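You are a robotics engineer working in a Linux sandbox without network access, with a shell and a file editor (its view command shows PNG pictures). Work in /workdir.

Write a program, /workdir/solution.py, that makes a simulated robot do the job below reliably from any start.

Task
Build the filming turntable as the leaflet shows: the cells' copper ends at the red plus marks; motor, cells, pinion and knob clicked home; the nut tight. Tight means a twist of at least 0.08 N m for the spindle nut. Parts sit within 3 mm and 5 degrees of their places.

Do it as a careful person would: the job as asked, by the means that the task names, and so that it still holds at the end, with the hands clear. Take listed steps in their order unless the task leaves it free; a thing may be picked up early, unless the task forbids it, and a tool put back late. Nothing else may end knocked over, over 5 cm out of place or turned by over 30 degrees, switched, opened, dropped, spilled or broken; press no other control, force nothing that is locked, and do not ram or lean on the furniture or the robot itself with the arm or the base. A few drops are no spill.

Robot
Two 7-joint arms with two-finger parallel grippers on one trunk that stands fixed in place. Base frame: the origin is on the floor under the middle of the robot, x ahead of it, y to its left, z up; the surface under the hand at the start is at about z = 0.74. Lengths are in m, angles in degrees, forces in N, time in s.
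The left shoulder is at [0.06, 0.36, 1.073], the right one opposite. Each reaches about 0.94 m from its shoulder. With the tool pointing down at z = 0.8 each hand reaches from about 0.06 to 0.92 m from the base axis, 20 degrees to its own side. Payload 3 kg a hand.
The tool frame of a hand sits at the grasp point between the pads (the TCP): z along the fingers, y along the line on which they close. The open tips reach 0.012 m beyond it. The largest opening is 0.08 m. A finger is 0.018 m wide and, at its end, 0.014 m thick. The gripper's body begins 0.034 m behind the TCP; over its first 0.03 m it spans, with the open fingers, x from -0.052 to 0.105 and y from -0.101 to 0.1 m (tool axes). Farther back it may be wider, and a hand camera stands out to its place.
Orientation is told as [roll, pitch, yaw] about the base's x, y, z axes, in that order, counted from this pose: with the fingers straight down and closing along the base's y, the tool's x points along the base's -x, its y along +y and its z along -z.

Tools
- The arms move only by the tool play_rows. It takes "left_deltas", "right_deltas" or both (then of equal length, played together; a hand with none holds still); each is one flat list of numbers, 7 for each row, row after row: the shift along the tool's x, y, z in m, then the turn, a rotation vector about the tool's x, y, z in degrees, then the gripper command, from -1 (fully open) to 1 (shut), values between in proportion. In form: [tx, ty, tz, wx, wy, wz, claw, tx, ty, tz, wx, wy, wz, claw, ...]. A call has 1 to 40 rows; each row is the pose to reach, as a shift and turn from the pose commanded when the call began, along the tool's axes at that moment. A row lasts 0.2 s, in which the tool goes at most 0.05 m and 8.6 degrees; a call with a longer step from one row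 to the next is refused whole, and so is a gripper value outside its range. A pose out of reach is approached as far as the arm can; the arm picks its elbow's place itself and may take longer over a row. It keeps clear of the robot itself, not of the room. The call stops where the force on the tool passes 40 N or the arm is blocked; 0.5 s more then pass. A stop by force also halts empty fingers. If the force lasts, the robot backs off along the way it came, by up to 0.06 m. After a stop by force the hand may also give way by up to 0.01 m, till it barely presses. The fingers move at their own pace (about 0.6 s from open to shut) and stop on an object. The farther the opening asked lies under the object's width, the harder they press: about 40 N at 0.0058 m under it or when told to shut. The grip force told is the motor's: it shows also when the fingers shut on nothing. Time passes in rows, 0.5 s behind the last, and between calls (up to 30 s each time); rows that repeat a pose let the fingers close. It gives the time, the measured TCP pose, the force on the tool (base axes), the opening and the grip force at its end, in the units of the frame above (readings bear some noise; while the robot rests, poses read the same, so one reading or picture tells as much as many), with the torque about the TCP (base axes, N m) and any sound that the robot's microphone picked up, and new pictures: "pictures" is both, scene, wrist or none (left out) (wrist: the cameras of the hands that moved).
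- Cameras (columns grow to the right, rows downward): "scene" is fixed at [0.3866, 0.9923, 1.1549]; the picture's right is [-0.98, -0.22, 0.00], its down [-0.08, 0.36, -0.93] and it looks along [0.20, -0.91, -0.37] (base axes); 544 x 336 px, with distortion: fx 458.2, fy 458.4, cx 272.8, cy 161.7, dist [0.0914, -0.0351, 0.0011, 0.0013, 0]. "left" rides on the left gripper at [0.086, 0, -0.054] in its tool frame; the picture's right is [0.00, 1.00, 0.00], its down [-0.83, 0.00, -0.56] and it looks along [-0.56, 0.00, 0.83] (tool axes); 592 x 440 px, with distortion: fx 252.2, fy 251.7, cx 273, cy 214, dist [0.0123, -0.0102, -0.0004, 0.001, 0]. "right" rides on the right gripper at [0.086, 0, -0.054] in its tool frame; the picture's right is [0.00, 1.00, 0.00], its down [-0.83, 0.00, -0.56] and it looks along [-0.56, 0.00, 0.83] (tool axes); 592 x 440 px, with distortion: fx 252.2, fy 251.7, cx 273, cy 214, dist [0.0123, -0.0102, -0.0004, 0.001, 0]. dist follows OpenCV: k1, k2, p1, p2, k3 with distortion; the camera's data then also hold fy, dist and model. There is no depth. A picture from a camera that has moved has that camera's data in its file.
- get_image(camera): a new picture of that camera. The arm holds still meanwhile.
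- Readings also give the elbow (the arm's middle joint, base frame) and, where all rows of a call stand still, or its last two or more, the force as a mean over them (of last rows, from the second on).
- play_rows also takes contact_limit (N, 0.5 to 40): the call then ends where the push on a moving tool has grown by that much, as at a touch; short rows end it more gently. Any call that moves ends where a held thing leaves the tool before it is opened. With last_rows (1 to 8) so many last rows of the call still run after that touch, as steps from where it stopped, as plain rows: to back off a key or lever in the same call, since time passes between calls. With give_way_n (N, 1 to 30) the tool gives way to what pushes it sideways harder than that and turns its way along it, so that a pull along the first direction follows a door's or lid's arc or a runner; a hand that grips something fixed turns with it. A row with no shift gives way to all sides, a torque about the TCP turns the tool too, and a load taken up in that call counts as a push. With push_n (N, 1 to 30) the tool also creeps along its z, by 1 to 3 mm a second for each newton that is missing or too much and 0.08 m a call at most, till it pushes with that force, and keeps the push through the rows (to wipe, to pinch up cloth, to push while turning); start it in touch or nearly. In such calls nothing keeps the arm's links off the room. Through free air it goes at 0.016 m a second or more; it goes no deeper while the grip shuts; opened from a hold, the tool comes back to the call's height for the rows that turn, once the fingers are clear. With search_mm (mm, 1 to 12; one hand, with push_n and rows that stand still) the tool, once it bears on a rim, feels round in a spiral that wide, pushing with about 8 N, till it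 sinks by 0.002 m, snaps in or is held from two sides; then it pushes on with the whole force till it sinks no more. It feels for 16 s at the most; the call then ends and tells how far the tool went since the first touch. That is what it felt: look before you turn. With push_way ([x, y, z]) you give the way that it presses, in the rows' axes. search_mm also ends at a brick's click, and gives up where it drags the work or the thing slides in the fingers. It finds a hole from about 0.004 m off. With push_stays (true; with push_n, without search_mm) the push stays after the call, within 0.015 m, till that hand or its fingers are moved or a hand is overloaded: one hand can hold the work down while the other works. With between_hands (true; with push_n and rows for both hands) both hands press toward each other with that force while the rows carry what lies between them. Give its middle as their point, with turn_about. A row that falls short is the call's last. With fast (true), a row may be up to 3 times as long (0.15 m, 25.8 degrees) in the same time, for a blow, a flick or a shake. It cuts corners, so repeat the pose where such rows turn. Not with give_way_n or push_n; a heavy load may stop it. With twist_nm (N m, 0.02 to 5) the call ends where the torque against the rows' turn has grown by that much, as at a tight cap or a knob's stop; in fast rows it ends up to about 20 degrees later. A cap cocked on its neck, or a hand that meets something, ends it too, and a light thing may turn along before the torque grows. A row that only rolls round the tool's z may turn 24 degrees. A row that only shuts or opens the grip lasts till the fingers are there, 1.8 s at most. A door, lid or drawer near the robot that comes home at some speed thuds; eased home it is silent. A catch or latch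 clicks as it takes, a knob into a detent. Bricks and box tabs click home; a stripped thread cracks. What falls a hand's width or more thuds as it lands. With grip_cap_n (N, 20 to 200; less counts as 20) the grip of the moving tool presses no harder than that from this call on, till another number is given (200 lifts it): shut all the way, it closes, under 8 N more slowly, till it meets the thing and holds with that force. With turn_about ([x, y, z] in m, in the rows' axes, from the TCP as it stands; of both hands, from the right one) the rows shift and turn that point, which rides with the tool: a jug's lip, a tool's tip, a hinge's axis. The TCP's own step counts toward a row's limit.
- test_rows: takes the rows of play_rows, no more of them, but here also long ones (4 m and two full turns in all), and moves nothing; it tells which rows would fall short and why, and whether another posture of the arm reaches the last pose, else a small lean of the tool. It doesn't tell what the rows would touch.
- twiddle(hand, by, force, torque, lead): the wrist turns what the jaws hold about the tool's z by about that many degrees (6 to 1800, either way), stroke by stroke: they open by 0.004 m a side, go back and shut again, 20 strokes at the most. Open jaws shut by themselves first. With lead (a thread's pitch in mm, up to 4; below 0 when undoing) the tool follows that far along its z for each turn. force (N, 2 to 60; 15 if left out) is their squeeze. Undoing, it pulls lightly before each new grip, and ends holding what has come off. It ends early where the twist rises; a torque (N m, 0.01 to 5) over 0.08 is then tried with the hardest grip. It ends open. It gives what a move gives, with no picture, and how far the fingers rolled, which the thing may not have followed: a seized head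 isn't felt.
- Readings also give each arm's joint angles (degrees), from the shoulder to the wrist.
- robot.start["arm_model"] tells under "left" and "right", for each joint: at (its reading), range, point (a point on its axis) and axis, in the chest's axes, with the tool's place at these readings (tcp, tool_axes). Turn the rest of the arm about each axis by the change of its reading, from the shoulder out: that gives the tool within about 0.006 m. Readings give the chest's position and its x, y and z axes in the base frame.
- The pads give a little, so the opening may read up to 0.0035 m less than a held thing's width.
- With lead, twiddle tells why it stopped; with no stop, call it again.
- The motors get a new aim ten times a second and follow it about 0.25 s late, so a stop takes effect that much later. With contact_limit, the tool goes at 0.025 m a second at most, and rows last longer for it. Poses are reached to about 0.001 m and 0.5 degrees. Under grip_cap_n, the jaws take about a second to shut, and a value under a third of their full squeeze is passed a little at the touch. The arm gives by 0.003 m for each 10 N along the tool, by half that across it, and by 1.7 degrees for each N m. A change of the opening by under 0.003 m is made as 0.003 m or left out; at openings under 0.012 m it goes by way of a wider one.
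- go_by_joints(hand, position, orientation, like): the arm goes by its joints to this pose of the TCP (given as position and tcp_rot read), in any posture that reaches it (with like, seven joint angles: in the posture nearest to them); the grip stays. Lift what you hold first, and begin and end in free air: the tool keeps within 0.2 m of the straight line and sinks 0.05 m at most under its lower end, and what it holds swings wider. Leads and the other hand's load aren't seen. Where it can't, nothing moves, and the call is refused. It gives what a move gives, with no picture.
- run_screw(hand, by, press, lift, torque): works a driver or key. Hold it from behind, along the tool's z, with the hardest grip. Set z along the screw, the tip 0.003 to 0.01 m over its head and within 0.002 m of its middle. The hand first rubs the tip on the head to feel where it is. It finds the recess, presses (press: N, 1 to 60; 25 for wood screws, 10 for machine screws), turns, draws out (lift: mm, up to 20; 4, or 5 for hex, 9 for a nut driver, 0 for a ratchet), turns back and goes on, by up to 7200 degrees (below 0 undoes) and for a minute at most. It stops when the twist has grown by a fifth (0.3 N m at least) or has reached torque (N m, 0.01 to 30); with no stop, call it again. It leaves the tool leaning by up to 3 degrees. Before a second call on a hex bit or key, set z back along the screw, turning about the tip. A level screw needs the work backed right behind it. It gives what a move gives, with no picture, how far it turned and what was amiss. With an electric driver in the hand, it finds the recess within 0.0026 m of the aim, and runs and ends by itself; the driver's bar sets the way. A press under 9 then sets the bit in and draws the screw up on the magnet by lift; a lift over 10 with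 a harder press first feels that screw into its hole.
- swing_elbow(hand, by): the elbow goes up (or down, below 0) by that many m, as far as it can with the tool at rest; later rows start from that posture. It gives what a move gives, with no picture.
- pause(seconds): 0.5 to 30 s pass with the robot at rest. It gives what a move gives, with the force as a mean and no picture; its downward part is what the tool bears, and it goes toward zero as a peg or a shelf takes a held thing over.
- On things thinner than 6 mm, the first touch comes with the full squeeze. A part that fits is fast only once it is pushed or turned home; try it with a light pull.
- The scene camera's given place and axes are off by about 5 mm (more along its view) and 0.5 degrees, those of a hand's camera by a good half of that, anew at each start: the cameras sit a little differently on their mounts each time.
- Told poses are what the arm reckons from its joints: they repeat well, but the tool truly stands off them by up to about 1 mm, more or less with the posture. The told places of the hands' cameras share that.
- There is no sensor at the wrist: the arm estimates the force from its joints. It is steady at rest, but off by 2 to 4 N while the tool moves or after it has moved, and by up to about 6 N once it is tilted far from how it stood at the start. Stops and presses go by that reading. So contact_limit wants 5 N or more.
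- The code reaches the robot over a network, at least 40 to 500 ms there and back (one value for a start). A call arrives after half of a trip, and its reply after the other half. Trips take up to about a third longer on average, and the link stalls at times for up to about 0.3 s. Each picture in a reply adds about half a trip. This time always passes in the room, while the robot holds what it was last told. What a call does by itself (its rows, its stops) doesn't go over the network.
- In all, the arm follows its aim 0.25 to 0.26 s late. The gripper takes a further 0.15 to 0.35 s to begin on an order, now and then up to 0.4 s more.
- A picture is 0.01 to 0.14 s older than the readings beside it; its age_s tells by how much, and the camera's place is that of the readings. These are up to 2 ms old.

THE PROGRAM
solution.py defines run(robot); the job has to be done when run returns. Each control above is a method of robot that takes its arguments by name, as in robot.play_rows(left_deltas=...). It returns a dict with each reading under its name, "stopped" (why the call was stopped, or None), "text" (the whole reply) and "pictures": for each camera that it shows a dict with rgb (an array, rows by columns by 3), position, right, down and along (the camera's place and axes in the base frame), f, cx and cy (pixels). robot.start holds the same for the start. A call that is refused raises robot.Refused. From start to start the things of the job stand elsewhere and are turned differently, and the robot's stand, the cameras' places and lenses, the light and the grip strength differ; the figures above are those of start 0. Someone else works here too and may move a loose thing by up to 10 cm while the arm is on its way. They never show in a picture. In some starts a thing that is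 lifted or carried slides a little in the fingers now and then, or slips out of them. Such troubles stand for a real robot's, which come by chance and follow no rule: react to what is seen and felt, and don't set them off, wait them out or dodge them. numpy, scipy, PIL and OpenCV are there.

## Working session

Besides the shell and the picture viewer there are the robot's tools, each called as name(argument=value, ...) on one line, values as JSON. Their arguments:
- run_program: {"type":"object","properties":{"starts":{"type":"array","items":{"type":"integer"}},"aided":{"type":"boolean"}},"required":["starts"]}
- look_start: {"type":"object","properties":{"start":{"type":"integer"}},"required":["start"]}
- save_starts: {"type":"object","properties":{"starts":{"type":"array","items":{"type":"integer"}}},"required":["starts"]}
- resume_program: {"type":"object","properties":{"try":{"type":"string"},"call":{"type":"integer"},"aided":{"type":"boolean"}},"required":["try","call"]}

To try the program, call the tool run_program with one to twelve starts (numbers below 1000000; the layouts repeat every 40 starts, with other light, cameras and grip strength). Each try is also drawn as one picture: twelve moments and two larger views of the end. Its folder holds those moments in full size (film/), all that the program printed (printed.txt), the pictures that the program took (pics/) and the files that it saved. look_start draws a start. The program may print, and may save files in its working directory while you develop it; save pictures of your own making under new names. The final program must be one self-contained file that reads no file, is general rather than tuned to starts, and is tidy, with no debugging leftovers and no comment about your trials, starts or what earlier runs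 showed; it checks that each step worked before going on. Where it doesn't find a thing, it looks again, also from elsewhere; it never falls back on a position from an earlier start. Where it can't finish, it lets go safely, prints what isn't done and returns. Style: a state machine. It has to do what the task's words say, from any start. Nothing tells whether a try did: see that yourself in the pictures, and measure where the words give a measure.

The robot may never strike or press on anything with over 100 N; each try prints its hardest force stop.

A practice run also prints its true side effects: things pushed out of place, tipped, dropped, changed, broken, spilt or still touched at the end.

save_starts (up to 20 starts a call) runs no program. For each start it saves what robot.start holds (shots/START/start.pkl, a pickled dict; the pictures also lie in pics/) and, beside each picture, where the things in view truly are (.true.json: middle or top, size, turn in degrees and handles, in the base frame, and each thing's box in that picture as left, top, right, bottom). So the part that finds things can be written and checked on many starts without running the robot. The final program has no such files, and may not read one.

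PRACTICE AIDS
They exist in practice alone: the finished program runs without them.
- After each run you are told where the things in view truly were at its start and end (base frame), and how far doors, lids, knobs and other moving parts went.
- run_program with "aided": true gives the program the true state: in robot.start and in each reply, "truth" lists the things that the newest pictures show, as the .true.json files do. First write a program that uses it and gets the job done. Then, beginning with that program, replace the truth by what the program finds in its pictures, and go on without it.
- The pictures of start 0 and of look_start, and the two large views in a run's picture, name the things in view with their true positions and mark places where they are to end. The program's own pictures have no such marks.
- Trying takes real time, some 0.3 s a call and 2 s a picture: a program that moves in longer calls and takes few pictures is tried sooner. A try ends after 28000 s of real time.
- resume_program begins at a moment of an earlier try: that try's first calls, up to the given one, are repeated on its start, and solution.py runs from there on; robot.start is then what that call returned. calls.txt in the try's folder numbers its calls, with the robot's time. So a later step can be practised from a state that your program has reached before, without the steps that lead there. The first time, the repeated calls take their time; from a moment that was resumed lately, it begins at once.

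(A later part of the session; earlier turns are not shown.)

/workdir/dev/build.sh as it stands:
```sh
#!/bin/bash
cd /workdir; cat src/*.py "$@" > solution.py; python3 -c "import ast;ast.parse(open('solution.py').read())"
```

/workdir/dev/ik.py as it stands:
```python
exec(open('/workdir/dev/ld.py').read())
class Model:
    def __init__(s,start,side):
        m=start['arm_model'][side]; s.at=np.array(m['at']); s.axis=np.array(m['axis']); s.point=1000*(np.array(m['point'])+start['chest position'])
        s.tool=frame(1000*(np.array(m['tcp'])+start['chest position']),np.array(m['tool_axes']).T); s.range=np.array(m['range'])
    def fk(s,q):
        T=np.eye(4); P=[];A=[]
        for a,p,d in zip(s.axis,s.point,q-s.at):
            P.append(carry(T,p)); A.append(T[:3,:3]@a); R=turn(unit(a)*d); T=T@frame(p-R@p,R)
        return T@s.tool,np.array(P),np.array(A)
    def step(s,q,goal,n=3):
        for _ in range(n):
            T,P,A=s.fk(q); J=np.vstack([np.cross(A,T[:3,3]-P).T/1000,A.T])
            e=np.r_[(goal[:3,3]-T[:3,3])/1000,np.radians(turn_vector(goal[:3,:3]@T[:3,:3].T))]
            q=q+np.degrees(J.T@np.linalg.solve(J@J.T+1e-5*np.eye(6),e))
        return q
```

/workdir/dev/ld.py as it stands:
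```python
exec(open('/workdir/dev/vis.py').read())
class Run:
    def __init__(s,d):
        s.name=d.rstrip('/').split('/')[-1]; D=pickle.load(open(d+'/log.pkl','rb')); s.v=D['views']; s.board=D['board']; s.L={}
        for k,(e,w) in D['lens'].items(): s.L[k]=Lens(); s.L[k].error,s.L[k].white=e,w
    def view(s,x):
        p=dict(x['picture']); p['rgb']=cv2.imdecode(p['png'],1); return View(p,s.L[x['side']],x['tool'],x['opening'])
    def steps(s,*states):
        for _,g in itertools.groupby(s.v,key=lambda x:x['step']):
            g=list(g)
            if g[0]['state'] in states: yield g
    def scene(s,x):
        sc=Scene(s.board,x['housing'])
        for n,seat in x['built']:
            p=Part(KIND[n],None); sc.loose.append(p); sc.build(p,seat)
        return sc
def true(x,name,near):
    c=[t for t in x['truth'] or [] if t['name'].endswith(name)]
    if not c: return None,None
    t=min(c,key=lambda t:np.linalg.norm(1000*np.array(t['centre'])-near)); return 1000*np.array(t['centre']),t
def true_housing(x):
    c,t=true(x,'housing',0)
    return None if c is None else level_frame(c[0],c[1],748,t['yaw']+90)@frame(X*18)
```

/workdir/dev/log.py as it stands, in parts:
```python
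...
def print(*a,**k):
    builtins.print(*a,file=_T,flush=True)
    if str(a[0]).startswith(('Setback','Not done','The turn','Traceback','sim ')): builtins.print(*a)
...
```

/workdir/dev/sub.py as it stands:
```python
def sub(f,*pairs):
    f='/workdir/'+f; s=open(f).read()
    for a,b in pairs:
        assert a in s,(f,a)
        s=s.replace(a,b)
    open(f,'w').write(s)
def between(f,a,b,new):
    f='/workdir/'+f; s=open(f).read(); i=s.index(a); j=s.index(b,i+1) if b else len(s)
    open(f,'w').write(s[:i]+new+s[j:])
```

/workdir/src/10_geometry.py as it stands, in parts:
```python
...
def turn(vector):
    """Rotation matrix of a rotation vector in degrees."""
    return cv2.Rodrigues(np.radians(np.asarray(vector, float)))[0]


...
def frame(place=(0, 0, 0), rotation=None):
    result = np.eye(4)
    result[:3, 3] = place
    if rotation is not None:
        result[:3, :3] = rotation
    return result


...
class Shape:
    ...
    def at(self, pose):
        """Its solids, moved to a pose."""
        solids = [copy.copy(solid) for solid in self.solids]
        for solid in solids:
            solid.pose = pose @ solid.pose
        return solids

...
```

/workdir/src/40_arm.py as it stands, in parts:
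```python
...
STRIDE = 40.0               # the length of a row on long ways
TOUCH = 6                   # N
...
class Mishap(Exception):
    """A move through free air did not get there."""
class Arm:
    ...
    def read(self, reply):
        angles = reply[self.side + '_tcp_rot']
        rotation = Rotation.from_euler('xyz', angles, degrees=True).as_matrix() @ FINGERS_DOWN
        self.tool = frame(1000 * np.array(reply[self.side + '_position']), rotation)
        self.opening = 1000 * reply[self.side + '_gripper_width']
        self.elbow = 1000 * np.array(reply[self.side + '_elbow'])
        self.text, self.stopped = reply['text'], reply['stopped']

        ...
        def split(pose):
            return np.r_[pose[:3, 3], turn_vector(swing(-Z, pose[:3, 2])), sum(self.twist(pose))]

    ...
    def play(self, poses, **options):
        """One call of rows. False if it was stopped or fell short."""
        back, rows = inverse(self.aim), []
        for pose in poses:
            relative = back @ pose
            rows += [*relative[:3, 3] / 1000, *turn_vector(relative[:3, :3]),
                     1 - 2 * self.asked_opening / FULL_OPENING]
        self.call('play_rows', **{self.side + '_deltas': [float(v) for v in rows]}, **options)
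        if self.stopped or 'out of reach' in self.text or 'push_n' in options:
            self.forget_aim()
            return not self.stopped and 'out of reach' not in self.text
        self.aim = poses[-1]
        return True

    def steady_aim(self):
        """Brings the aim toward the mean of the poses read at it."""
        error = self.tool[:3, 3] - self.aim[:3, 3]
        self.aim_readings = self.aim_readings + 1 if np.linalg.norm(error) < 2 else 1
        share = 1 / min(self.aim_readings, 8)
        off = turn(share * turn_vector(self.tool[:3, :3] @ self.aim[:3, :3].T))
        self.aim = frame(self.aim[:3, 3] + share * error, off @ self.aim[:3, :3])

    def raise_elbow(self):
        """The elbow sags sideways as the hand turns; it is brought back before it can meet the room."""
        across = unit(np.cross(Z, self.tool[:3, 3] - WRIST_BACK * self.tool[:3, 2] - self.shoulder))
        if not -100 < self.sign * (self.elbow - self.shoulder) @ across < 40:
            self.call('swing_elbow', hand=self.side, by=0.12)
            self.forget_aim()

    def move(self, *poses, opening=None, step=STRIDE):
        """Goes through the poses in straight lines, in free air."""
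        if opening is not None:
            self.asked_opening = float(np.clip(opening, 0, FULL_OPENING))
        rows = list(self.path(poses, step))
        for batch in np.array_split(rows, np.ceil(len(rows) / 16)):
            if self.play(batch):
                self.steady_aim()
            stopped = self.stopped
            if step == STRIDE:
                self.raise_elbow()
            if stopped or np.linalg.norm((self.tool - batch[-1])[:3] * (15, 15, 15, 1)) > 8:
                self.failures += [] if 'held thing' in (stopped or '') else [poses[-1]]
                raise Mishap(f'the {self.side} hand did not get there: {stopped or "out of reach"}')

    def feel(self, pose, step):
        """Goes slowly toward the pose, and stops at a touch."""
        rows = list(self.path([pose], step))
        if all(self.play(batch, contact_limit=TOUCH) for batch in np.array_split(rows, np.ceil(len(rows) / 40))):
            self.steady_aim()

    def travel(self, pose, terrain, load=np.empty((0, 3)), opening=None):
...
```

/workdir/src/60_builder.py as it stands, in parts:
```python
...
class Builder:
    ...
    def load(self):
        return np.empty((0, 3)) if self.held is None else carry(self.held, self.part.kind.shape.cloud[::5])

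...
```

```bash
cd /workdir && cat > tmp/ed.py <<'EOF'
exec(open('/workdir/dev/sub.py').read())
sub('src/40_arm.py',("""            if self.play(batch):
                self.steady_aim()
            stopped = self.stopped
            if step == STRIDE:
                self.raise_elbow()
            if stopped or np.linalg.norm((self.tool - batch[-1])[:3] * (15, 15, 15, 1)) > 8:
                self.failures += [] if 'held thing' in (stopped or '') else [poses[-1]]
                raise Mishap(f'the {self.side} hand did not get there: {stopped or "out of reach"}')
""","""            done, why = self.play(batch), self.stopped or 'out of reach'
            done = done or not self.stopped and np.linalg.norm((self.tool - batch[-1])[:3] * (60, 60, 60, 1)) < 8
            if step == STRIDE:
                self.raise_elbow()
            if not done:
                self.failures += [] if 'held thing' in why else [poses[-1]]
                raise Mishap(f'the {self.side} hand did not get there: {why}')
"""),
("""        self.aim = poses[-1]
        return True
""","""        self.aim = poses[-1]
        self.steady_aim()
        return True
"""),
("""        if all(self.play(batch, contact_limit=TOUCH) for batch in np.array_split(rows, np.ceil(len(rows) / 40))):
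            self.steady_aim()
""","""        for batch in np.array_split(rows, np.ceil(len(rows) / 40)):
            if not self.play(batch, contact_limit=TOUCH):
                break
"""))
EOF
python3 tmp/ed.py && dev/build.sh dev/log.py && sed -n '/def play/,/def set_opening/p' src/40_arm.py
```

```text
    def play(self, poses, **options):
        """One call of rows. False if it was stopped or fell short."""
        back, rows = inverse(self.aim), []
        for pose in poses:
            relative = back @ pose
            rows += [*relative[:3, 3] / 1000, *turn_vector(relative[:3, :3]),
                     1 - 2 * self.asked_opening / FULL_OPENING]
        self.call('play_rows', **{self.side + '_deltas': [float(v) for v in rows]}, **options)
        if self.stopped or 'out of reach' in self.text or 'push_n' in options:
            self.forget_aim()
            return not self.stopped and 'out of reach' not in self.text
        self.aim = poses[-1]
        self.steady_aim()
        return True

    def steady_aim(self):
        """Brings the aim toward the mean of the poses read at it."""
        error = self.tool[:3, 3] - self.aim[:3, 3]
        self.aim_readings = self.aim_readings + 1 if np.linalg.norm(error) < 2 else 1
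        share = 1 / min(self.aim_readings, 8)
        off = turn(share * turn_vector(self.tool[:3, :3] @ self.aim[:3, :3].T))
        self.aim = frame(self.aim[:3, 3] + share * error, off @ self.aim[:3, :3])

    def raise_elbow(self):
        """The elbow sags sideways as the hand turns; it is brought back before it can meet the room."""
        across = unit(np.cross(Z, self.tool[:3, 3] - WRIST_BACK * self.tool[:3, 2] - self.shoulder))
        if not -100 < self.sign * (self.elbow - self.shoulder) @ across < 40:
            self.call('swing_elbow', hand=self.side, by=0.12)
            self.forget_aim()

    def move(self, *poses, opening=None, step=STRIDE):
        """Goes through the poses in straight lines, in free air."""
        if opening is not None:
            self.asked_opening = float(np.clip(opening, 0, FULL_OPENING))
        rows = list(self.path(poses, step))
        for batch in np.array_split(rows, np.ceil(len(rows) / 16)):
            done, why = self.play(batch), self.stopped or 'out of reach'
            done = done or not self.stopped and np.linalg.norm((self.tool - batch[-1])[:3] * (60, 60, 60, 1)) < 8
            if step == STRIDE:
                self.raise_elbow()
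            if not done:
                self.failures += [] if 'held thing' in why else [poses[-1]]
                raise Mishap(f'the {self.side} hand did not get there: {why}')

    def feel(self, pose, step):
        """Goes slowly toward the pose, and stops at a touch."""
        rows = list(self.path([pose], step))
        for batch in np.array_split(rows, np.ceil(len(rows) / 40)):
            if not self.play(batch, contact_limit=TOUCH):
                break

    def travel(self, pose, terrain, load=np.empty((0, 3)), opening=None):
        """Goes up as far as the hand and its load need to clear everything, across, and down."""
        cloud = np.vstack([hand_cloud(0, FULL_OPENING)[::2], load])
        lift = np.clip(20 - terrain.gaps(np.array([self.aim, *self.path([pose], 12)]), cloud)[:, -1].min(), 0, 200)
        corners = [shifted(self.aim, Z * lift), shifted(pose, Z * lift)] if lift else []
        self.move(*corners, pose, opening=opening)

    def set_opening(self, opening):
```

run_program(starts=[40,47,49,54,65,71,78,79], aided=true)

```text
start 40: the program ran to its end; ended at 1271 s after 596 calls; force stops 0; side effects: none; picture: runs/023_start40/film.png
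truly, at the start (base frame, m): small gear middle [0.499, -0.08, 0.746], turned -61.0 degrees; large gear middle [0.775, -0.239, 0.755], turned 156.0 degrees; orange roller middle [0.835, 0.084, 0.756], turned -89.0 degrees; orange roller middle [0.754, 0.226, 0.756], turned -141.0 degrees; orange roller middle [0.798, 0.186, 0.756], turned 147.0 degrees; black platter middle [0.741, 0.424, 0.763], turned -105.0 degrees; display plinth middle [0.804, -0.086, 0.764], turned -52.0 degrees; gear motor middle [0.623, -0.044, 0.761], turned 158.0 degrees; green cell middle [0.522, 0.332, 0.752], turned -176.0 degrees; green cell middle [0.645, 0.26, 0.759], turned -90.0 degrees; brass pinion middle [0.67, -0.055, 0.759], turned -90.0 degrees; speed knob middle [0.618, -0.295, 0.756], turned -96.0 degrees; spindle nut middle [0.685, -0.312, 0.751], turned -20.0 degrees; turntable housing middle [0.657, 0.095, 0.78], turned -90.0 degrees; blue kit board middle [0.705, 0.095, 0.753], turned -90.0 degrees
truly, at the end (base frame, m): black platter middle [0.676, 0.097, 0.794], turned 164.0 degrees; display plinth middle [0.676, 0.097, 0.806], turned -28.0 degrees; speed knob middle [0.567, 0.098, 0.778], turned -97.0 degrees; spindle nut middle [0.675, 0.097, 0.809], turned 59.0 degrees
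Setback: the roller did not go in
Setback: the roller did not go in
Setback: the right hand did not get there: stopped in row 14 (right hand): the arm was blocked; the commanded pose is now the measured one
Setback: the right hand did not get there: stopped in row 7 (right hand): the arm was blocked; the commanded pose is now the measured one
Setback: the right hand did not get there: stopped in row 6 (right hand): the arm was blocked (forearm on something outside); the commanded pose is now the measured one
Setback: the right hand did not get there: stopped in row 6 (right hand): the arm was blocked (forearm on something outside); the commanded pose is now the measured one
Setback: the right hand did not get there: stopped in row 7 (right hand): the arm was blocked (forearm on something outside); the commanded pose is now the measured one
Setback: the right hand did not get there: stopped in row 10 (right hand): the arm was blocked; the commanded pose is now the measured one
Setback: the nut is not fast
The turntable is built.
sim 1270 s, cpu 85 s, rss 355 MB, elbow out [107, 285]

start 47: the program ran to its end; ended at 1133 s after 554 calls; force stops 0; side effects: none; picture: runs/023_start47/film.png
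truly, at the start (base frame, m): small gear middle [0.466, -0.254, 0.746], turned 139.0 degrees; large gear middle [0.68, -0.377, 0.755], turned -145.0 degrees; orange roller middle [0.758, 0.04, 0.756], turned -109.0 degrees; orange roller middle [0.764, -0.107, 0.756], turned -89.0 degrees; orange roller middle [0.756, 0.08, 0.756], turned 14.0 degrees; black platter middle [0.665, 0.373, 0.759], turned -166.0 degrees; display plinth middle [0.722, -0.181, 0.764], turned 22.0 degrees; gear motor middle [0.479, 0.149, 0.757], turned -65.0 degrees; green cell middle [0.504, 0.206, 0.755], turned -67.0 degrees; green cell middle [0.603, 0.165, 0.755], turned -179.0 degrees; brass pinion middle [0.62, -0.155, 0.759], turned -90.0 degrees; speed knob middle [0.479, -0.35, 0.752], turned 85.0 degrees; spindle nut middle [0.692, -0.277, 0.754], turned -133.0 degrees; turntable housing middle [0.607, -0.005, 0.78], turned -90.0 degrees; blue kit board middle [0.655, -0.005, 0.753], turned -90.0 degrees; turntable leaflet middle [0.928, 0.01, 0.873], turned -89.0 degrees
truly, at the end (base frame, m): black platter middle [0.625, -0.007, 0.794], turned -180.0 degrees; display plinth middle [0.625, -0.006, 0.806], turned 100.0 degrees; speed knob middle [0.518, -0.005, 0.778], turned 84.0 degrees; spindle nut middle [0.626, -0.006, 0.809], turned -126.0 degrees
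Setback: the right hand did not get there: stopped in row 4 (right hand): the held thing left the tool; the commanded pose is now the measured one
The turntable is built.
sim 1133 s, cpu 101 s, rss 350 MB, elbow out [136, 168]

start 49: the program ran to its end; ended at 1170 s after 553 calls; force stops 0; side effects: none; picture: runs/023_start49/film.png
truly, at the start (base frame, m): small gear middle [0.532, -0.278, 0.751], turned 52.0 degrees; large gear middle [0.668, -0.432, 0.755], turned 174.0 degrees; orange roller middle [0.838, 0.028, 0.756], turned -44.0 degrees; orange roller middle [0.848, -0.031, 0.756], turned -37.0 degrees; orange roller middle [0.681, 0.064, 0.756], turned -13.0 degrees; black platter middle [0.763, 0.297, 0.762], turned -22.0 degrees; display plinth middle [0.797, -0.209, 0.764], turned -50.0 degrees; gear motor middle [0.607, -0.241, 0.761], turned -59.0 degrees; green cell middle [0.562, 0.172, 0.755], turned 123.0 degrees; green cell middle [0.616, 0.105, 0.755], turned 180.0 degrees; brass pinion middle [0.67, -0.205, 0.759], turned -90.0 degrees; speed knob middle [0.56, -0.348, 0.756], turned -164.0 degrees; spindle nut middle [0.729, -0.401, 0.754], turned -163.0 degrees; turntable housing middle [0.657, -0.055, 0.78], turned -90.0 degrees; blue kit board middle [0.705, -0.055, 0.753], turned -90.0 degrees
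truly, at the end (base frame, m): black platter middle [0.675, -0.054, 0.794], turned -123.0 degrees; display plinth middle [0.675, -0.054, 0.806], turned -71.0 degrees; speed knob middle [0.567, -0.054, 0.778], turned -162.0 degrees
Setback: the right hand did not get there: stopped in row 6 (right hand): the held thing left the tool; the commanded pose is now the measured one
Setback: no good grip on the roller
The turntable is built.
sim 1170 s, cpu 95 s, rss 353 MB, elbow out [190, 26]

start 54: the program ran to its end; ended at 1165 s after 475 calls; force stops 0; side effects: none; picture: runs/023_start54/film.png
truly, at the start (base frame, m): small gear middle [0.481, -0.186, 0.751], turned -5.0 degrees; large gear middle [0.619, -0.33, 0.755], turned 81.0 degrees; orange roller middle [0.793, -0.11, 0.756], turned 74.0 degrees; orange roller middle [0.752, 0.116, 0.756], turned 25.0 degrees; orange roller middle [0.794, -0.003, 0.756], turned -98.0 degrees; black platter middle [0.739, 0.36, 0.761], turned 37.0 degrees; display plinth middle [0.779, -0.196, 0.764], turned -86.0 degrees; gear motor middle [0.476, -0.266, 0.757], turned 79.0 degrees; green cell middle [0.534, 0.228, 0.755], turned -141.0 degrees; green cell middle [0.595, 0.16, 0.759], turned -90.0 degrees; brass pinion middle [0.62, -0.155, 0.759], turned -90.0 degrees; speed knob middle [0.522, -0.351, 0.756], turned -111.0 degrees; spindle nut middle [0.712, -0.292, 0.754], turned 11.0 degrees; turntable housing middle [0.607, -0.005, 0.78], turned -90.0 degrees; blue kit board middle [0.655, -0.005, 0.753], turned -90.0 degrees
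truly, at the end (base frame, m): black platter middle [0.625, -0.005, 0.794], turned 1.0 degrees; display plinth middle [0.626, -0.005, 0.806], turned 64.0 degrees; speed knob middle [0.517, -0.006, 0.778], turned -110.0 degrees; spindle nut middle [0.625, -0.005, 0.809], turned 157.0 degrees
The turntable is built.
sim 1165 s, cpu 76 s, rss 346 MB, elbow out [217, 125]

start 65: the program ran to its end; ended at 414 s after 260 calls; force stops 1, the hardest at 40 N; side effects: none; picture: runs/023_start65/film.png
truly, at the start (base frame, m): small gear middle [0.475, -0.083, 0.746], turned 13.0 degrees; large gear middle [0.698, -0.258, 0.755], turned -170.0 degrees; orange roller middle [0.781, 0.098, 0.756], turned -38.0 degrees; orange roller middle [0.794, 0.2, 0.756], turned -156.0 degrees; orange roller middle [0.771, 0.009, 0.756], turned 130.0 degrees; black platter middle [0.648, 0.399, 0.762], turned 31.0 degrees; display plinth middle [0.68, -0.13, 0.764], turned -112.0 degrees; gear motor middle [0.51, -0.179, 0.761], turned -9.0 degrees; green cell middle [0.477, 0.255, 0.747], turned -83.0 degrees; green cell middle [0.569, 0.165, 0.755], turned 21.0 degrees; brass pinion middle [0.62, -0.105, 0.759], turned -90.0 degrees; speed knob middle [0.52, -0.334, 0.756], turned -11.0 degrees; spindle nut middle [0.693, -0.327, 0.754], turned 24.0 degrees; turntable housing middle [0.607, 0.045, 0.78], turned -90.0 degrees; blue kit board middle [0.655, 0.045, 0.753], turned -90.0 degrees
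truly, at the end (base frame, m): small gear middle [0.475, -0.083, 0.746], turned 13.0 degrees; large gear middle [0.698, -0.258, 0.755], turned -170.0 degrees; orange roller middle [0.781, 0.098, 0.756], turned -38.0 degrees; orange roller middle [0.794, 0.2, 0.756], turned -156.0 degrees; orange roller middle [0.771, 0.009, 0.756], turned 130.0 degrees; black platter middle [0.648, 0.399, 0.762], turned 31.0 degrees; display plinth middle [0.68, -0.13, 0.764], turned -111.0 degrees; gear motor middle [0.622, -0.003, 0.768], turned 37.0 degrees; green cell middle [0.477, 0.255, 0.747], turned -83.0 degrees; green cell middle [0.57, 0.164, 0.755], turned 22.0 degrees; brass pinion middle [0.62, -0.105, 0.759], turned -90.0 degrees; speed knob middle [0.52, -0.334, 0.756], turned -11.0 degrees; spindle nut middle [0.693, -0.327, 0.754], turned 24.0 degrees
Setback: the right hand did not get there: stopped in row 2 (right hand): the held thing left the tool; the commanded pose is now the measured one
Setback: no motor in sight
Setback: no motor in sight
Setback: no motor in sight
Setback: no motor in sight
Setback: the right hand did not get there: stopped in row 8 (right hand): the arm was blocked; the commanded pose is now the measured one
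Setback: the right hand did not get there: stopped in row 9 (right hand): the arm was blocked; the commanded pose is now the measured one
Setback: no motor in sight
Setback: no motor in sight
Setback: no motor in sight
Setback: that is the nut
Setback: that is the nut
Setback: that is the nut
Setback: that is the nut
Setback: that is the nut
Not done: motor, cell, pinion, small gear, large gear, roller, knob, platter, nut, plinth
sim 414 s, cpu 74 s, rss 344 MB, elbow out [111, 178]

start 71: the program ran to its end; ended at 1605 s after 696 calls; force stops 1, the hardest at 40 N; side effects: pressed on wallx- with the arm or base; picture: runs/023_start71/film.png
truly, at the start (base frame, m): small gear middle [0.544, -0.085, 0.754], turned -31.0 degrees; large gear middle [0.68, -0.13, 0.762], turned -90.0 degrees; orange roller middle [0.8, 0.164, 0.756], turned 106.0 degrees; orange roller middle [0.849, 0.273, 0.756], turned 11.0 degrees; orange roller middle [0.734, 0.307, 0.756], turned 44.0 degrees; black platter middle [0.735, 0.474, 0.759], turned 40.0 degrees; display plinth middle [0.759, -0.051, 0.764], turned 72.0 degrees; gear motor middle [0.553, -0.159, 0.761], turned 37.0 degrees; green cell middle [0.557, 0.337, 0.755], turned -92.0 degrees; green cell middle [0.645, 0.26, 0.759], turned -90.0 degrees; brass pinion middle [0.67, -0.055, 0.759], turned -90.0 degrees; speed knob middle [0.52, -0.276, 0.751], turned 95.0 degrees; spindle nut middle [0.807, -0.204, 0.754], turned 157.0 degrees; turntable housing middle [0.657, 0.095, 0.78], turned -90.0 degrees; blue kit board middle [0.705, 0.095, 0.753], turned -90.0 degrees
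truly, at the end (base frame, m): black platter middle [0.678, 0.097, 0.794], turned 134.0 degrees; display plinth middle [0.761, -0.051, 0.764], turned 72.0 degrees; speed knob middle [0.57, 0.093, 0.778], turned -168.0 degrees; spindle nut middle [0.678, 0.097, 0.812], turned -8.0 degrees
Setback: the motor is not fast
Setback: the motor is not fast
Setback: the right hand did not get there: stopped in row 11 (right hand): the arm was blocked (forearm on something outside); the commanded pose is now the measured one
Setback: the right hand did not get there: stopped in row 6 (right hand): the arm was blocked (forearm on something outside); the commanded pose is now the measured one
Setback: the right hand did not get there: stopped in row 7 (right hand): the arm was blocked (forearm on something outside); the commanded pose is now the measured one
Setback: the right hand did not get there: stopped in row 6 (right hand): the arm was blocked (forearm on something outside); the commanded pose is now the measured one
Setback: the right hand did not get there: stopped in row 8 (right hand): the arm was blocked (forearm on something outside); the commanded pose is now the measured one
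Setback: the right hand did not get there: stopped in row 6 (right hand): the arm was blocked; the commanded pose is now the measured one
Setback: the right hand did not get there: stopped in row 10 (right hand): the arm was blocked (forearm on something outside); the commanded pose is now the measured one
Setback: the right hand did not get there: stopped in row 7 (right hand): the arm was blocked; the commanded pose is now the measured one
Setback: the nut binds
Setback: the nut is not where it was
Setback: the nut is not where it was
Setback: no way to take the nut
Setback: no way to take the nut
Setback: no way to take the nut
Setback: no way to take the nut
Setback: no way to take the nut
Setback: no way to take the nut
Setback: no way to take the nut
Setback: no way to take the nut
Setback: no way to take the nut
Setback: no way to take the nut
Setback: no way to take the nut
Setback: no way to take the nut
Setback: the right hand did not get there: stopped in row 15 (right hand): the arm was blocked; the commanded pose is now the measured one
Not done: nut, plinth
sim 1605 s, cpu 106 s, rss 356 MB, elbow out [106, 222]

start 78: the program ran to its end; ended at 170 s after 106 calls; force stops 0; side effects: none; picture: runs/023_start78/film.png
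truly, at the start (base frame, m): small gear middle [0.51, -0.162, 0.754], turned -79.0 degrees; large gear middle [0.622, -0.36, 0.754], turned 50.0 degrees; orange roller middle [0.771, 0.169, 0.756], turned -148.0 degrees; orange roller middle [0.65, 0.161, 0.756], turned -140.0 degrees; orange roller middle [0.795, 0.007, 0.756], turned -91.0 degrees; black platter middle [0.673, 0.359, 0.763], turned 99.0 degrees; display plinth middle [0.693, -0.121, 0.764], turned 20.0 degrees; gear motor middle [0.38, -0.083, 0.753], turned -32.0 degrees; green cell middle [0.516, 0.29, 0.755], turned -134.0 degrees; green cell middle [0.595, 0.21, 0.759], turned -90.0 degrees; brass pinion middle [0.62, -0.105, 0.759], turned -90.0 degrees; speed knob middle [0.525, -0.325, 0.756], turned -21.0 degrees; spindle nut middle [0.699, -0.268, 0.754], turned 47.0 degrees; turntable housing middle [0.607, 0.045, 0.78], turned -90.0 degrees; blue kit board middle [0.655, 0.045, 0.753], turned -90.0 degrees; turntable leaflet middle [0.929, 0.062, 0.873], turned -89.0 degrees
truly, at the end (base frame, m): small gear middle [0.51, -0.162, 0.754], turned -79.0 degrees; large gear middle [0.622, -0.36, 0.754], turned 50.0 degrees; orange roller middle [0.771, 0.169, 0.756], turned -148.0 degrees; orange roller middle [0.65, 0.161, 0.756], turned -140.0 degrees; orange roller middle [0.795, 0.007, 0.756], turned -91.0 degrees; black platter middle [0.673, 0.359, 0.763], turned 99.0 degrees; display plinth middle [0.693, -0.121, 0.764], turned 20.0 degrees; gear motor middle [0.38, -0.083, 0.753], turned -32.0 degrees; green cell middle [0.516, 0.29, 0.755], turned -134.0 degrees; green cell middle [0.595, 0.21, 0.759], turned -90.0 degrees; brass pinion middle [0.62, -0.105, 0.759],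 turned -90.0 degrees; speed knob middle [0.525, -0.325, 0.756], turned -21.0 degrees; spindle nut middle [0.699, -0.268, 0.754], turned 47.0 degrees
Setback: no motor in sight
Setback: no motor in sight
Setback: that is the nut
Setback: no way to take the motor
Setback: the right hand did not get there: out of reach
Setback: the right hand did not get there: out of reach
Setback: the right hand did not get there: out of reach
Setback: the right hand did not get there: out of reach
Setback: the right hand did not get there: out of reach
Setback: the right hand did not get there: out of reach
Setback: the right hand did not get there: out of reach
Setback: the right hand did not get there: out of reach
Setback: the right hand did not get there: out of reach
Setback: the right hand did not get there: out of reach
Setback: the right hand did not get there: out of reach
Setback: the right hand did not get there: out of reach
Not done: motor, cell, pinion, small gear, large gear, roller, knob, platter, nut, plinth
sim 170 s, cpu 31 s, rss 351 MB, elbow out [189, 270]

start 79: the program ran to its end; ended at 998 s after 461 calls; force stops 1, the hardest at 40 N; side effects: none; picture: runs/023_start79/film.png
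truly, at the start (base frame, m): small gear middle [0.597, -0.284, 0.754], turned 41.0 degrees; large gear middle [0.73, -0.28, 0.762], turned -90.0 degrees; orange roller middle [0.797, -0.17, 0.756], turned 9.0 degrees; orange roller middle [0.842, 0.016, 0.756], turned -65.0 degrees; orange roller middle [0.853, -0.034, 0.756], turned 152.0 degrees; black platter middle [0.79, 0.247, 0.763], turned -90.0 degrees; display plinth middle [0.836, -0.239, 0.764], turned 16.0 degrees; gear motor middle [0.702, -0.347, 0.761], turned -43.0 degrees; green cell middle [0.645, 0.11, 0.759], turned -90.0 degrees; green cell middle [0.695, 0.11, 0.759], turned -90.0 degrees; brass pinion middle [0.72, -0.205, 0.759], turned -90.0 degrees; speed knob middle [0.611, -0.422, 0.756], turned -29.0 degrees; spindle nut middle [0.74, -0.461, 0.751], turned 153.0 degrees; turntable housing middle [0.707, -0.055, 0.78], turned -90.0 degrees; blue kit board middle [0.755, -0.055, 0.753], turned -90.0 degrees
truly, at the end (base frame, m): black platter middle [0.722, -0.055, 0.794], turned -111.0 degrees; display plinth middle [0.723, -0.054, 0.806], turned 33.0 degrees; speed knob middle [0.614, -0.051, 0.778], turned -30.0 degrees; spindle nut middle [0.722, -0.054, 0.809], turned 78.0 degrees
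The turntable is built.
sim 998 s, cpu 78 s, rss 345 MB, elbow out [220, 155]
```

```bash
cd /workdir; cat > tmp/w1.py <<'EOF'
exec(open('/workdir/dev/ik.py').read())
np.set_printoptions(precision=0,suppress=True,linewidth=220)
for n in (40,71,65,78):
    D=pickle.load(open('runs/023_start%d/log.pkl'%n,'rb')); st=pickle.load(open('shots/%d/start.pkl'%(n%40),'rb')); M=Model(st,'right'); C=D['calls']
    print(n,'wall',D['board'][1,3]-640)
    for i,c in enumerate(C):
        side,name,kw,t,tool,J,E,op,stop,F,tq,state=c
        if stop and ('blocked' in stop or 'force' in stop and 'asked' not in stop):
            _,P,A=M.fk(np.array(J)); p=C[i-1]
            print(' %4.0f'%t,state,side[0],'tcp',tool[:3,3],'z',(tool[:3,2]*100),'elb',E,'wr',P[4],'J',np.array(J),'from',p[4][:3,3],p[6],'fore' if 'forearm' in stop else stop[-100:-45])
EOF
python3 tmp/w1.py; grep -n "swing" runs/023_start40/trace.txt | head -8 | cut -c1-400
```

```text
40 wall -544.6976285268698
  727 LOCATE r tcp [ 428. -306. 1074.] z [   0.    1. -100.] elb [ -26. -422. 1382.] wr [ 341. -330. 1281.] J [ 24. -33. -15. 149.  -9.  63.  15.] from [637.  99. 900.] [ 271. -176. 1241.] stopped in row 14 (right hand): the arm was blocke
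  744 SURVEY r tcp [ 448. -279. 1055.] z [   1.    0. -100.] elb [  12. -429. 1389.] wr [ 364. -311. 1261.] J [ 34. -28. -21. 147. -11.  59.  21.] from [ 545. -116.  970.] [ 160. -298. 1378.] stopped in row 7 (right hand): the arm was blocke
  759 SURVEY r tcp [ 452. -238. 1040.] z [   1.    0. -100.] elb [  43. -437. 1390.] wr [ 374. -281. 1247.] J [ 47. -25. -29. 146. -14.  56.  28.] from [513. -98. 970.] [ 143. -302. 1384.] fore
  774 SURVEY r tcp [ 446. -251. 1038.] z [   1.    1. -100.] elb [  27. -428. 1391.] wr [ 364. -289. 1244.] J [ 39. -26. -23. 148. -12.  56.  25.] from [ 497. -127.  970.] [ 129. -326. 1390.] fore
  790 SURVEY r tcp [ 456. -240. 1038.] z [  -1.   -1. -100.] elb [  45. -425. 1393.] wr [ 378. -277. 1246.] J [ 44. -23. -26. 145. -12.  57.  26.] from [533. -89. 970.] [ 153. -285. 1377.] fore
  925 PLAN r tcp [ 439. -289. 1055.] z [   1.    0. -100.] elb [   0. -433. 1386.] wr [ 355. -320. 1261.] J [ 33. -30. -21. 149. -12.  59.   5.] from [581. -34. 900.] [ 220. -234. 1328.] stopped in row 10 (right hand): the arm was blocke
71 wall -543.9804373301894
  130 PRESS r tcp [677.  44. 772.] z [   0.    0. -100.] elb [ 327. -203. 1176.] wr [606.  -9. 979.] J [ 29.  57.   6.  76.  -7.  48. -33.] from [676.  44. 773.] [ 327. -203. 1177.] its limit at 40 N (the readings are from after the stop
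  850 LOCATE r tcp [ 474. -210. 1026.] z [   0.   -1. -100.] elb [  85. -429. 1391.] wr [ 400. -256. 1234.] J [ 62. -20. -41. 142. -16.  55.  31.] from [641.  95. 900.] [ 237. -132. 1225.] fore
  867 SURVEY r tcp [ 474. -233. 1032.] z [   0.    0. -100.] elb [  67. -424. 1393.] wr [ 396. -274. 1239.] J [ 51. -20. -33. 143. -14.  55.  27.] from [ 545. -116.  970.] [ 154. -285. 1377.] fore
  885 SURVEY r tcp [ 440. -266. 1052.] z [   0.    0. -100.] elb [   9. -425. 1389.] wr [ 358. -300. 1258.] J [ 34. -28. -19. 148. -10.  58.  22.] from [514. -98. 970.] [ 146. -304. 1383.] fore
  901 SURVEY r tcp [ 448. -243. 1034.] z [   1.    0. -100.] elb [  40. -437. 1390.] wr [ 370. -285. 1241.] J [ 46. -25. -28. 148. -14.  56.  28.] from [ 498. -126.  970.] [ 129. -325. 1390.] fore
  918 SURVEY r tcp [ 448. -259. 1050.] z [   0.    0. -100.] elb [  22. -427. 1390.] wr [ 367. -294. 1257.] J [ 37. -26. -22. 147. -11.  58.  23.] from [533. -89. 970.] [ 157. -290. 1377.] fore
  935 SURVEY r tcp [ 464. -251. 1034.] z [   1.   -1. -100.] elb [  47. -424. 1393.] wr [ 383. -288. 1241.] J [ 43. -22. -27. 146. -13.  55.  25.] from [ 540. -133.  970.] [ 151. -301. 1381.] stopped in row 6 (right hand): the arm was blocke
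  955 SURVEY r tcp [ 405. -348. 1093.] z [   1.    1. -100.] elb [ -66. -418. 1369.] wr [ 317. -364. 1300.] J [ 17. -39. -13. 151.  -9.  68.  10.] from [503. -85. 970.] [ 144. -307. 1384.] fore
  972 SURVEY r tcp [ 432. -291. 1058.] z [   0.    0. -100.] elb [  -8. -434. 1384.] wr [ 349. -322. 1265.] J [ 31. -31. -20. 150. -11.  60.  20.] from [ 504. -135.  970.] [ 131. -325. 1390.] stopped in row 7 (right hand): the arm was blocke
 1601 FINISH r tcp [ 455. -327. 1080.] z [   6.    2. -100.] elb [ -14. -431. 1383.] wr [ 358. -353. 1281.] J [ 27. -31. -21. 147. -12.  59.  19.] from [893. -92. 943.] [ 350. -238. 1162.] stopped in row 15 (right hand): the arm was blocke
65 wall -596.1600874415976
  115 PRESS r tcp [626.  -7. 773.] z [   1.   -1. -100.] elb [ 303. -217. 1238.] wr [552. -56. 980.] J [ 30.  45.   2.  98.  -3.  37. -36.] from [625.  -8. 774.] [ 303. -217. 1238.] its limit at 40 N (the readings are from after the stop
  238 SURVEY r tcp [ 427. -315. 1073.] z [   0.    0. -100.] elb [ -17. -473. 1370.] wr [ 345. -349. 1280.] J [ 39. -37. -29. 149. -18.  65.  23.] from [ 541. -134.  970.] [ 151. -301. 1381.] stopped in row 8 (right hand): the arm was blocke
  252 SURVEY r tcp [ 423. -296. 1069.] z [  -0.    0. -100.] elb [  -7. -485. 1367.] wr [ 345. -336. 1275.] J [ 44. -37. -31. 149. -20.  65.  27.] from [503. -86. 971.] [ 140. -302. 1384.] stopped in row 9 (right hand): the arm was blocke
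78 wall -593.9851293931422
1:       swing right [ 286. -202. 1247.]  ['right hand out of reach, approached as far as the arm can: row 1']
2:       swing left [ 324.  315. 1260.]  ['left hand out of reach, approached as far as the arm can: row 1']
5:       swing left [ 308.  235. 1245.]  ['left hand out of reach, approached as far as the arm can: row 1']
40:       swing right [ 313. -248. 1247.]  
57:       swing left [ 259.  186. 1265.]  
58:       swing left [ 278.  208. 1263.]  
61:       swing left [ 293.  258. 1277.]  
68:       swing right [ 351. -333. 1219.]  
```

```bash
cd /workdir && cat > dev/elbow.py <<'EOF'
exec(open('/workdir/dev/ik.py').read())
np.set_printoptions(precision=0,suppress=True,linewidth=220)
for d in sys.argv[1:]:
    n=int(d.split('start')[1].strip('/'))
    D=pickle.load(open(d+'/log.pkl','rb')); st=pickle.load(open('shots/%d/start.pkl'%(n%40),'rb')); M=Model(st,'right'); C=[c for c in D['calls'] if c[0]=='right']
    q=M.at.copy(); W=[]
    for c in C:
        side,name,kw,t,tool,J,E,op,stop,F,tq,state=c
        if name=='play_rows' and len(kw)==1:
            T=M.fk(q)[0]; rows=np.reshape(kw['right_deltas'],(-1,7)); ys=[]
            for r in rows: q=M.step(q,T@frame(1000*r[:3],turn(r[3:6])),2); ys.append(M.fk(q)[1][3][1])
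            end=(T@frame(1000*r[:3]))[:3,3]
            if end[2]<1030 and T[2,3]<1030: W.append((min(min(ys),E[1]),t,state,T[:3,3],end,np.array(J),np.abs(q-J).max()))
        q=np.array(J)
    W.sort(key=lambda w:w[0]); print(n,'wall %.0f'%(D['board'][1,3]-640),'swings',sum(c[1]=='swing_elbow' for c in D['calls']),'model misses',[(int(w[1]),int(w[-1])) for w in W if w[-1]>4])
    for w in W[:3]: print('    %.0f t %.0f'%w[:2],*w[2:-1])
EOF
python3 dev/elbow.py runs/023*
```

```text
40 wall -545 swings 26 model misses []
    -383 t 369 LOCATE [ 774. -239.  829.] [ 775. -240.  829.] [-12.  53.  29.  80. -29.  54. -45.]
    -382 t 766 SURVEY [ 497. -398.  971.] [ 697. -398.  971.] [ 23.  24. -29. 105.  14.  55. -12.]
    -378 t 887 LOCATE [ 693. -314.  807.] [ 686. -308.  807.] [ -8.  37.  13. 108. -14.  36. -71.]
47 wall -646 swings 33 model misses [(4, 9), (102, 22)]
    -426 t 496 LOCATE [ 679. -378.  828.] [ 681. -379.  828.] [ -23.   35.   22.  110.  -20.   39. -107.]
    -392 t 502 PICK [ 681. -378.  828.] [ 750. -378.  812.] [  8.  45. -12.  93.  12.  44.  -8.]
    -385 t 493 LOCATE [706.  -9. 837.] [ 679. -378.  828.] [ -8.  32.   7. 112.  -6.  36. -36.]
49 wall -695 swings 32 model misses [(4, 24), (476, 42)]
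    -406 t 409 LOCATE [ 667. -433.  829.] [ 669. -433.  829.] [ -13.   32.    6.  113.   -6.   36. -116.]
    -401 t 414 PICK [ 669. -433.  828.] [ 739. -432.  813.] [  7.  44. -15.  94.  15.  43. -15.]
    -385 t 1126 LOCATE [ 779. -215.  836.] [ 780. -214.  836.] [ -13.   48.   28.   92.  -36.   32. -119.]
54 wall -645 swings 30 model misses []
    -373 t 768 LOCATE [ 531. -351.  816.] [ 526. -344.  816.] [ -9.  16.  10. 143.  -9.  21. -73.]
    -371 t 773 PICK [ 526. -344.  816.] [ 594. -350.  808.] [  6.  25.  -4. 130.   5.  25.  -3.]
    -367 t 897 LOCATE [ 719. -291.  816.] [ 714. -284.  817.] [ -5.  40.  13. 101. -13.  40. -71.]
65 wall -596 swings 16 model misses [(3, 17)]
    -389 t 176 SURVEY [514. -97. 971.] [ 498. -396.  970.] [ 20. -11. -25. 146.  -7.  44.   0.]
    -384 t 403 LOCATE [ 813. -185.  807.] [ 690. -324.  819.] [  -9.   36.   12.  108.  -12.   37. -132.]
    -378 t 228 SURVEY [532. -90. 970.] [ 541. -403.  970.] [ 29.  -4. -34. 138.  -3.  45.  -4.]
71 wall -544 swings 44 model misses []
    -382 t 892 SURVEY [ 497. -397.  970.] [ 697. -397.  970.] [ 25.  25. -32. 105.  15.  55. -13.]
    -375 t 1474 SURVEY [ 497. -397.  970.] [ 697. -397.  971.] [ 17.  23. -22. 105.  10.  54. -10.]
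    -374 t 963 SURVEY [ 505. -406.  971.] [ 705. -407.  971.] [ 14.  24. -20. 103.  10.  55. -10.]
78 wall -594 swings 7 model misses []
    -371 t 86 SURVEY [ 545. -385.  970.] [ 745. -385.  970.] [-3. 30.  2. 92. -1. 59. -2.]
    -364 t 97 SURVEY [ 545. -116.  970.] [ 515. -368.  970.] [  4.  -8.  -5. 144.  -1.  44.  -1.]
    -364 t 6 SURVEY [ 519. -380.  970.] [ 719. -380.  970.] [ 3. 25. -5. 99.  3. 56. -3.]
79 wall -696 swings 23 model misses []
    -448 t 720 PICK [ 740. -463.  762.] [ 740. -463.  762.] [ -20.   51.   12.   89.    3.   43. -105.]
    -448 t 721 SET_DOWN [ 740. -463.  762.] [ 740. -463.  774.] [ -21.   50.   12.   90.    3.   43. -105.]
    -446 t 714 PICK [ 741. -394.  807.] [ 740. -462.  795.] [ -21.   47.   12.   91.    4.   45. -105.]
```

```bash
cd /workdir && for s in 40 71; do echo "=== $s"; grep -v swing runs/023_start$s/trace.txt | grep -A40 "PICK nut" | sed -E 's/the (left|right) tool went since the first touch//' | cut -c1-230 | head -60; done
```

```text
=== 40
 900 c480 PICK nut held [-0.   0.  11.3] pitch -1.4 w 24.6 true [-0.3  1.3 11.7]
       {'contact_limit': 6}  rise -0.4 F [-2.4  1.1  2.6] w 24.6 touch
 913 c486 SET_DOWN nut 
 920 c490 LOCATE nut [579.6 -40.5 754.4] tilt 0 yaw 0  err [ 0.6 -0.5  0.4] true tilt 0 yaw 66.0
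       {}  F [ 0.7 -0.3  1. ] w 79.8 the arm was blocked
 926 c493 PLAN nut MISHAP at [ 439.1 -288.8 1054.5] elbow [ -10.1 -388.9 1391. ]
Setback: the right hand did not get there: stopped in row 10 (right hand): the arm was blocked; the commanded pose is now the measured one
 928 c494 RECOVER nut 
 952 c512 SURVEY nut H [674.9  97.4 748.1] yaw 0.0 board [705.5  95.3] pli[805 -86] nut[580 -41]
        errors pli 1 nut 1
 960 c516 LOCATE nut [580.7 -39.9 754.4] tilt 0 yaw 0  err [1.7 0.1 0.4] true tilt 0 yaw 66.0
 960 c516 PLAN nut left cost 1.4 lean 0/0 seat w 26 in hand [0.  0.  7.5]
       {'contact_limit': 6}  F [-0.3  1.  -0.1] w 34.0 
       {'contact_limit': 6}  F [-0.3  0.8 -0.7] w 34.0 
 973 c524 PICK nut held [0.4 0.  7.6] pitch 0.2 w 24.6 true [-1.4 -1.7  8.9]
 983 c530 ALIGN nut held [0.4 0.  7.6] pitch 0.2 w 24.6 true [0.1 0.  7.7] H [676.8  98.5 747.7] yaw -0.2 q 0.50 true [675.  98.] 0.0 REL [-1.2 -1.1 -0.4] tilt 1
       {'contact_limit': 6}  rise 9.3 F [0.8 0.8 0.1] w 24.4 touch
       {'push_n': 9}  rise 7.4 F [-5.1  4.   7.7] w 24.4 
 987 c532 INSERT nut 
       {'by': 1800.0}  rise 3.2 F [-0.1  0.8 -0. ] w 38.4  fingers rolled: 1010.0
1050 c533 SCREW nut 
       {'by': 1284.1789595279843}  rise 1.1 F [-0.1  1.4 -0.3] w 38.4  fingers rolled: 900.0
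1113 c534 SCREW nut 
       {'by': 679.3789595279777}  rise 0.2 F [ 0.3  1.2 -0.1] w 38.0 the twist at the wrist rose to the torque asked for fingers rolled: 235.0
1148 c535 SCREW nut 
       {'push_n': 9}  rise 0.2 F [-3.7  3.   8.7] w 24.8 
       {'push_n': 13, 'twist_nm': 0.22}  rise -1.7 F [-0.1 -0.2 13.2] w 25.2 
1157 c538 TIGHTEN nut 
Setback: the nut is not fast
1165 c544 CHECK nut  H [677.   97.8 747.9] yaw -0.6 q 0.53 true [675.  97.] 0.0 | off [-0.2 -0.3 -0.3] ang 0.7 q 0.64 true off [-1.9 -0.6  0.3] tilt 0
1173 c549 LOCATE nut [676.7  97.4 808.5] tilt 0 yaw 0  err [ 1.7  0.4 -0.5] true tilt 0 yaw 51.0
1173 c549 PLAN nut left cost 1.7 lean 0/0 seat w 26 in hand [0.  0.  7.5]
       {'contact_limit': 6}  F [0.  1.3 0.6] w 34.0 
1184 c555 PICK nut held [0.5 0.  7.5] pitch -0.3 w 25.2 true [ 2.2 -0.7  7.2]
       {'by': 364.4100745066862}  rise 0.1 F [ 0.1  0.8 -0.5] w 40.1 the twist at the wrist rose to the torque asked for fingers rolled: 1.0
1195 c556 SCREW nut 
       {'push_n': 9}  rise 0.0 F [-4.2  2.8  8.8] w 25.0 
       {'push_n': 13, 'twist_nm': 0.22}  rise -1.7 F [0.3 0.5 0.2] w 24.1 the torque grew by the amount asked
1203 c559 TIGHTEN nut 
1210 c565 CHECK nut  H [676.5  97.5 748.1] yaw 1.0 q 0.55 true [675.  97.] 0.0 | off [0.  0.4 0. ] ang 1.0 q 0.59 true off [-1.5 -0.3  0.1] tilt 0
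1227 c573 LOCATE plinth [805.4 -86.4 764. ] tilt 0 yaw 0  err [ 0.4 -0.4  0. ] true tilt 0 yaw -52.0
1227 c573 PLAN plinth right cost 4.5 lean 20/20 seat w 56 in hand [ 3.1  0.  13.5]
       {'contact_limit': 6}  F [-0.4  0.   1.6] w 63.8 
       {'contact_limit': 6}  F [-0.6 -0.1  0.8] w 63.8 
1241 c580 PICK plinth held [ 3.4  0.  13.2] pitch 0.1 w 54.6 true [ 2.6 -0.2 13.3]
1251 c586 ALIGN plinth held [ 3.4  0.  13.2] pitch 0.1 w 54.6 true [ 3.3 -0.5 15.2] H [675.5  96.2 748.4] yaw 3.8 q 0.46 true [675.  97.] 0.0 REL [ 0.4  1.2 -1.7] tilt 0
       {'contact_limit': 6}  rise 0.6 F [-2.  -0.8  3.7] w 54.6 
1256 c587 INSERT plinth 
1256 c587 PRESS plinth 
1263 c593 CHECK plinth  H [675.4  96.1 748.1] yaw 2.0 q 0.43 true [675.  97.] 0.0 | off [ 0.7  0.  -0.1] ang 0.1 q 0.73 true off [ 0.5  0.7 -0.1] tilt 0
1270 c596 FINISH plinth 
The turntable is built.
sim 1270 s, cpu 85 s, rss 355 MB, elbow out [107, 285]
=== 71
1094 c551 PICK nut held [0.1 0.  6.9] pitch 0.2 w 24.9 true [0.8 0.5 7.9]
       {'contact_limit': 6}  rise 0.6 F [ 0.7 -0.8  2.6] w 24.9 touch
1105 c556 SET_DOWN nut 
1111 c560 LOCATE nut [599.8 -21.4 754.2] tilt 0 yaw 0  err [ 0.8 -1.4  0.2] true tilt 0 yaw -164.0
1118 c562 PLAN nut left cost 1.9 lean 0/0 seat w 26 in hand [0.  0.  7.5]
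       {'contact_limit': 6}  F [ 1.9 -0.1  1.3] w 34.2 
1130 c568 PICK nut held [0.4 0.  7.3] pitch -0.0 w 24.9 true [-0.2 -1.5  7.8]
1141 c574 ALIGN nut held [0.4 0.  7.3] pitch -0.0 w 24.9 true [-0.7  0.4  7.4] H [679.5  97.  748.2] yaw 1.2 q 0.49 true [679.   96.3] 1.0 REL [ 0.4 -0.   0.1] tilt 1
       {'contact_limit': 6}  rise 7.2 F [2.7 0.5 2.2] w 24.9 touch
1143 c575 INSERT nut 
       {'by': 1800.0}  rise 5.3 F [2.7 1.  1.3] w 39.3  fingers rolled: 990.0
1208 c576 SCREW nut 
       {'by': 1800.0}  rise 4.3 F [ 1.6 -0.5  1.2] w 40.2  fingers rolled: 900.0
1272 c577 SCREW nut 
       {'by': 1603.8246905852104}  rise 3.9 F [ 1.4 -0.2  1.1] w 38.1 the twist at the wrist rose to the torque asked for fingers rolled: 261.0
       {'by': -1800.0}  rise 6.4 F [ 1.  -0.5  1.7] w 39.3  fingers rolled: -920.0
Setback: the nut binds
1377 c579 SCREW nut 
1379 c580 RECOVER nut 
       {'contact_limit': 6}  rise -1.4 F [ 2.3 -0.2  4.4] w 39.6 
1400 c589 SET_DOWN nut 
Setback: the nut is not where it was
1406 c593 LOCATE nut [599.7 -19.9 753.1] tilt 0 yaw -160  err [ -78.3 -116.9  -58.9] true tilt 0 yaw -8.0
1436 c612 SURVEY nut H [678.4  98.  747. ] yaw 2.0 board [704.7  96. ] pli[762 -51] nut[538 456]
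        errors pli 3 nut 388
Setback: the nut is not where it was
1449 c618 LOCATE nut [537.9 456.1 765.4] tilt 0 yaw 0  err [-140.1  359.1  -46.6] true tilt 0 yaw -8.0
1481 c637 SURVEY nut H [677.6  98.5 748.3] yaw 0.9 board [704.7  96. ] pli[761 -51] nut[ 949 -102]
        errors pli 1 nut 342
1493 c642 LOCATE nut [ 970. -109.  757.] tilt 36 yaw -166  err [ 292. -206.  -55.] true tilt 0 yaw -8.0
Setback: no way to take the nut
1493 c642 PLAN nut 
1501 c646 LOCATE nut [ 976.  -125.4  773.8] tilt 84 yaw -101  err [ 298.  -222.4  -38.2] true tilt 0 yaw -8.0
Setback: no way to take the nut
1501 c646 PLAN nut 
1513 c651 LOCATE nut [ 984.9 -132.2  776.9] tilt 54 yaw 90  err [ 306.9 -229.2  -35.1] true tilt 0 yaw -8.0
Setback: no way to take the nut
1513 c651 PLAN nut 
1520 c655 LOCATE nut [ 969.7 -118.1  777.4] tilt 81 yaw -110  err [ 291.7 -215.1  -34.6] true tilt 0 yaw -8.0
Setback: no way to take the nut
1520 c655 PLAN nut 
1527 c659 LOCATE nut [ 971.7 -104.1  760.2] tilt 87 yaw 94  err [ 293.7 -201.1  -51.8] true tilt 0 yaw -8.0
Setback: no way to take the nut
1527 c659 PLAN nut 
1536 c663 LOCATE nut [955.1 -87.6 773.3] tilt 22 yaw 129  err [ 277.1 -184.6  -38.7] true tilt 0 yaw -8.0
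Setback: no way to take the nut
1536 c663 PLAN nut 
```

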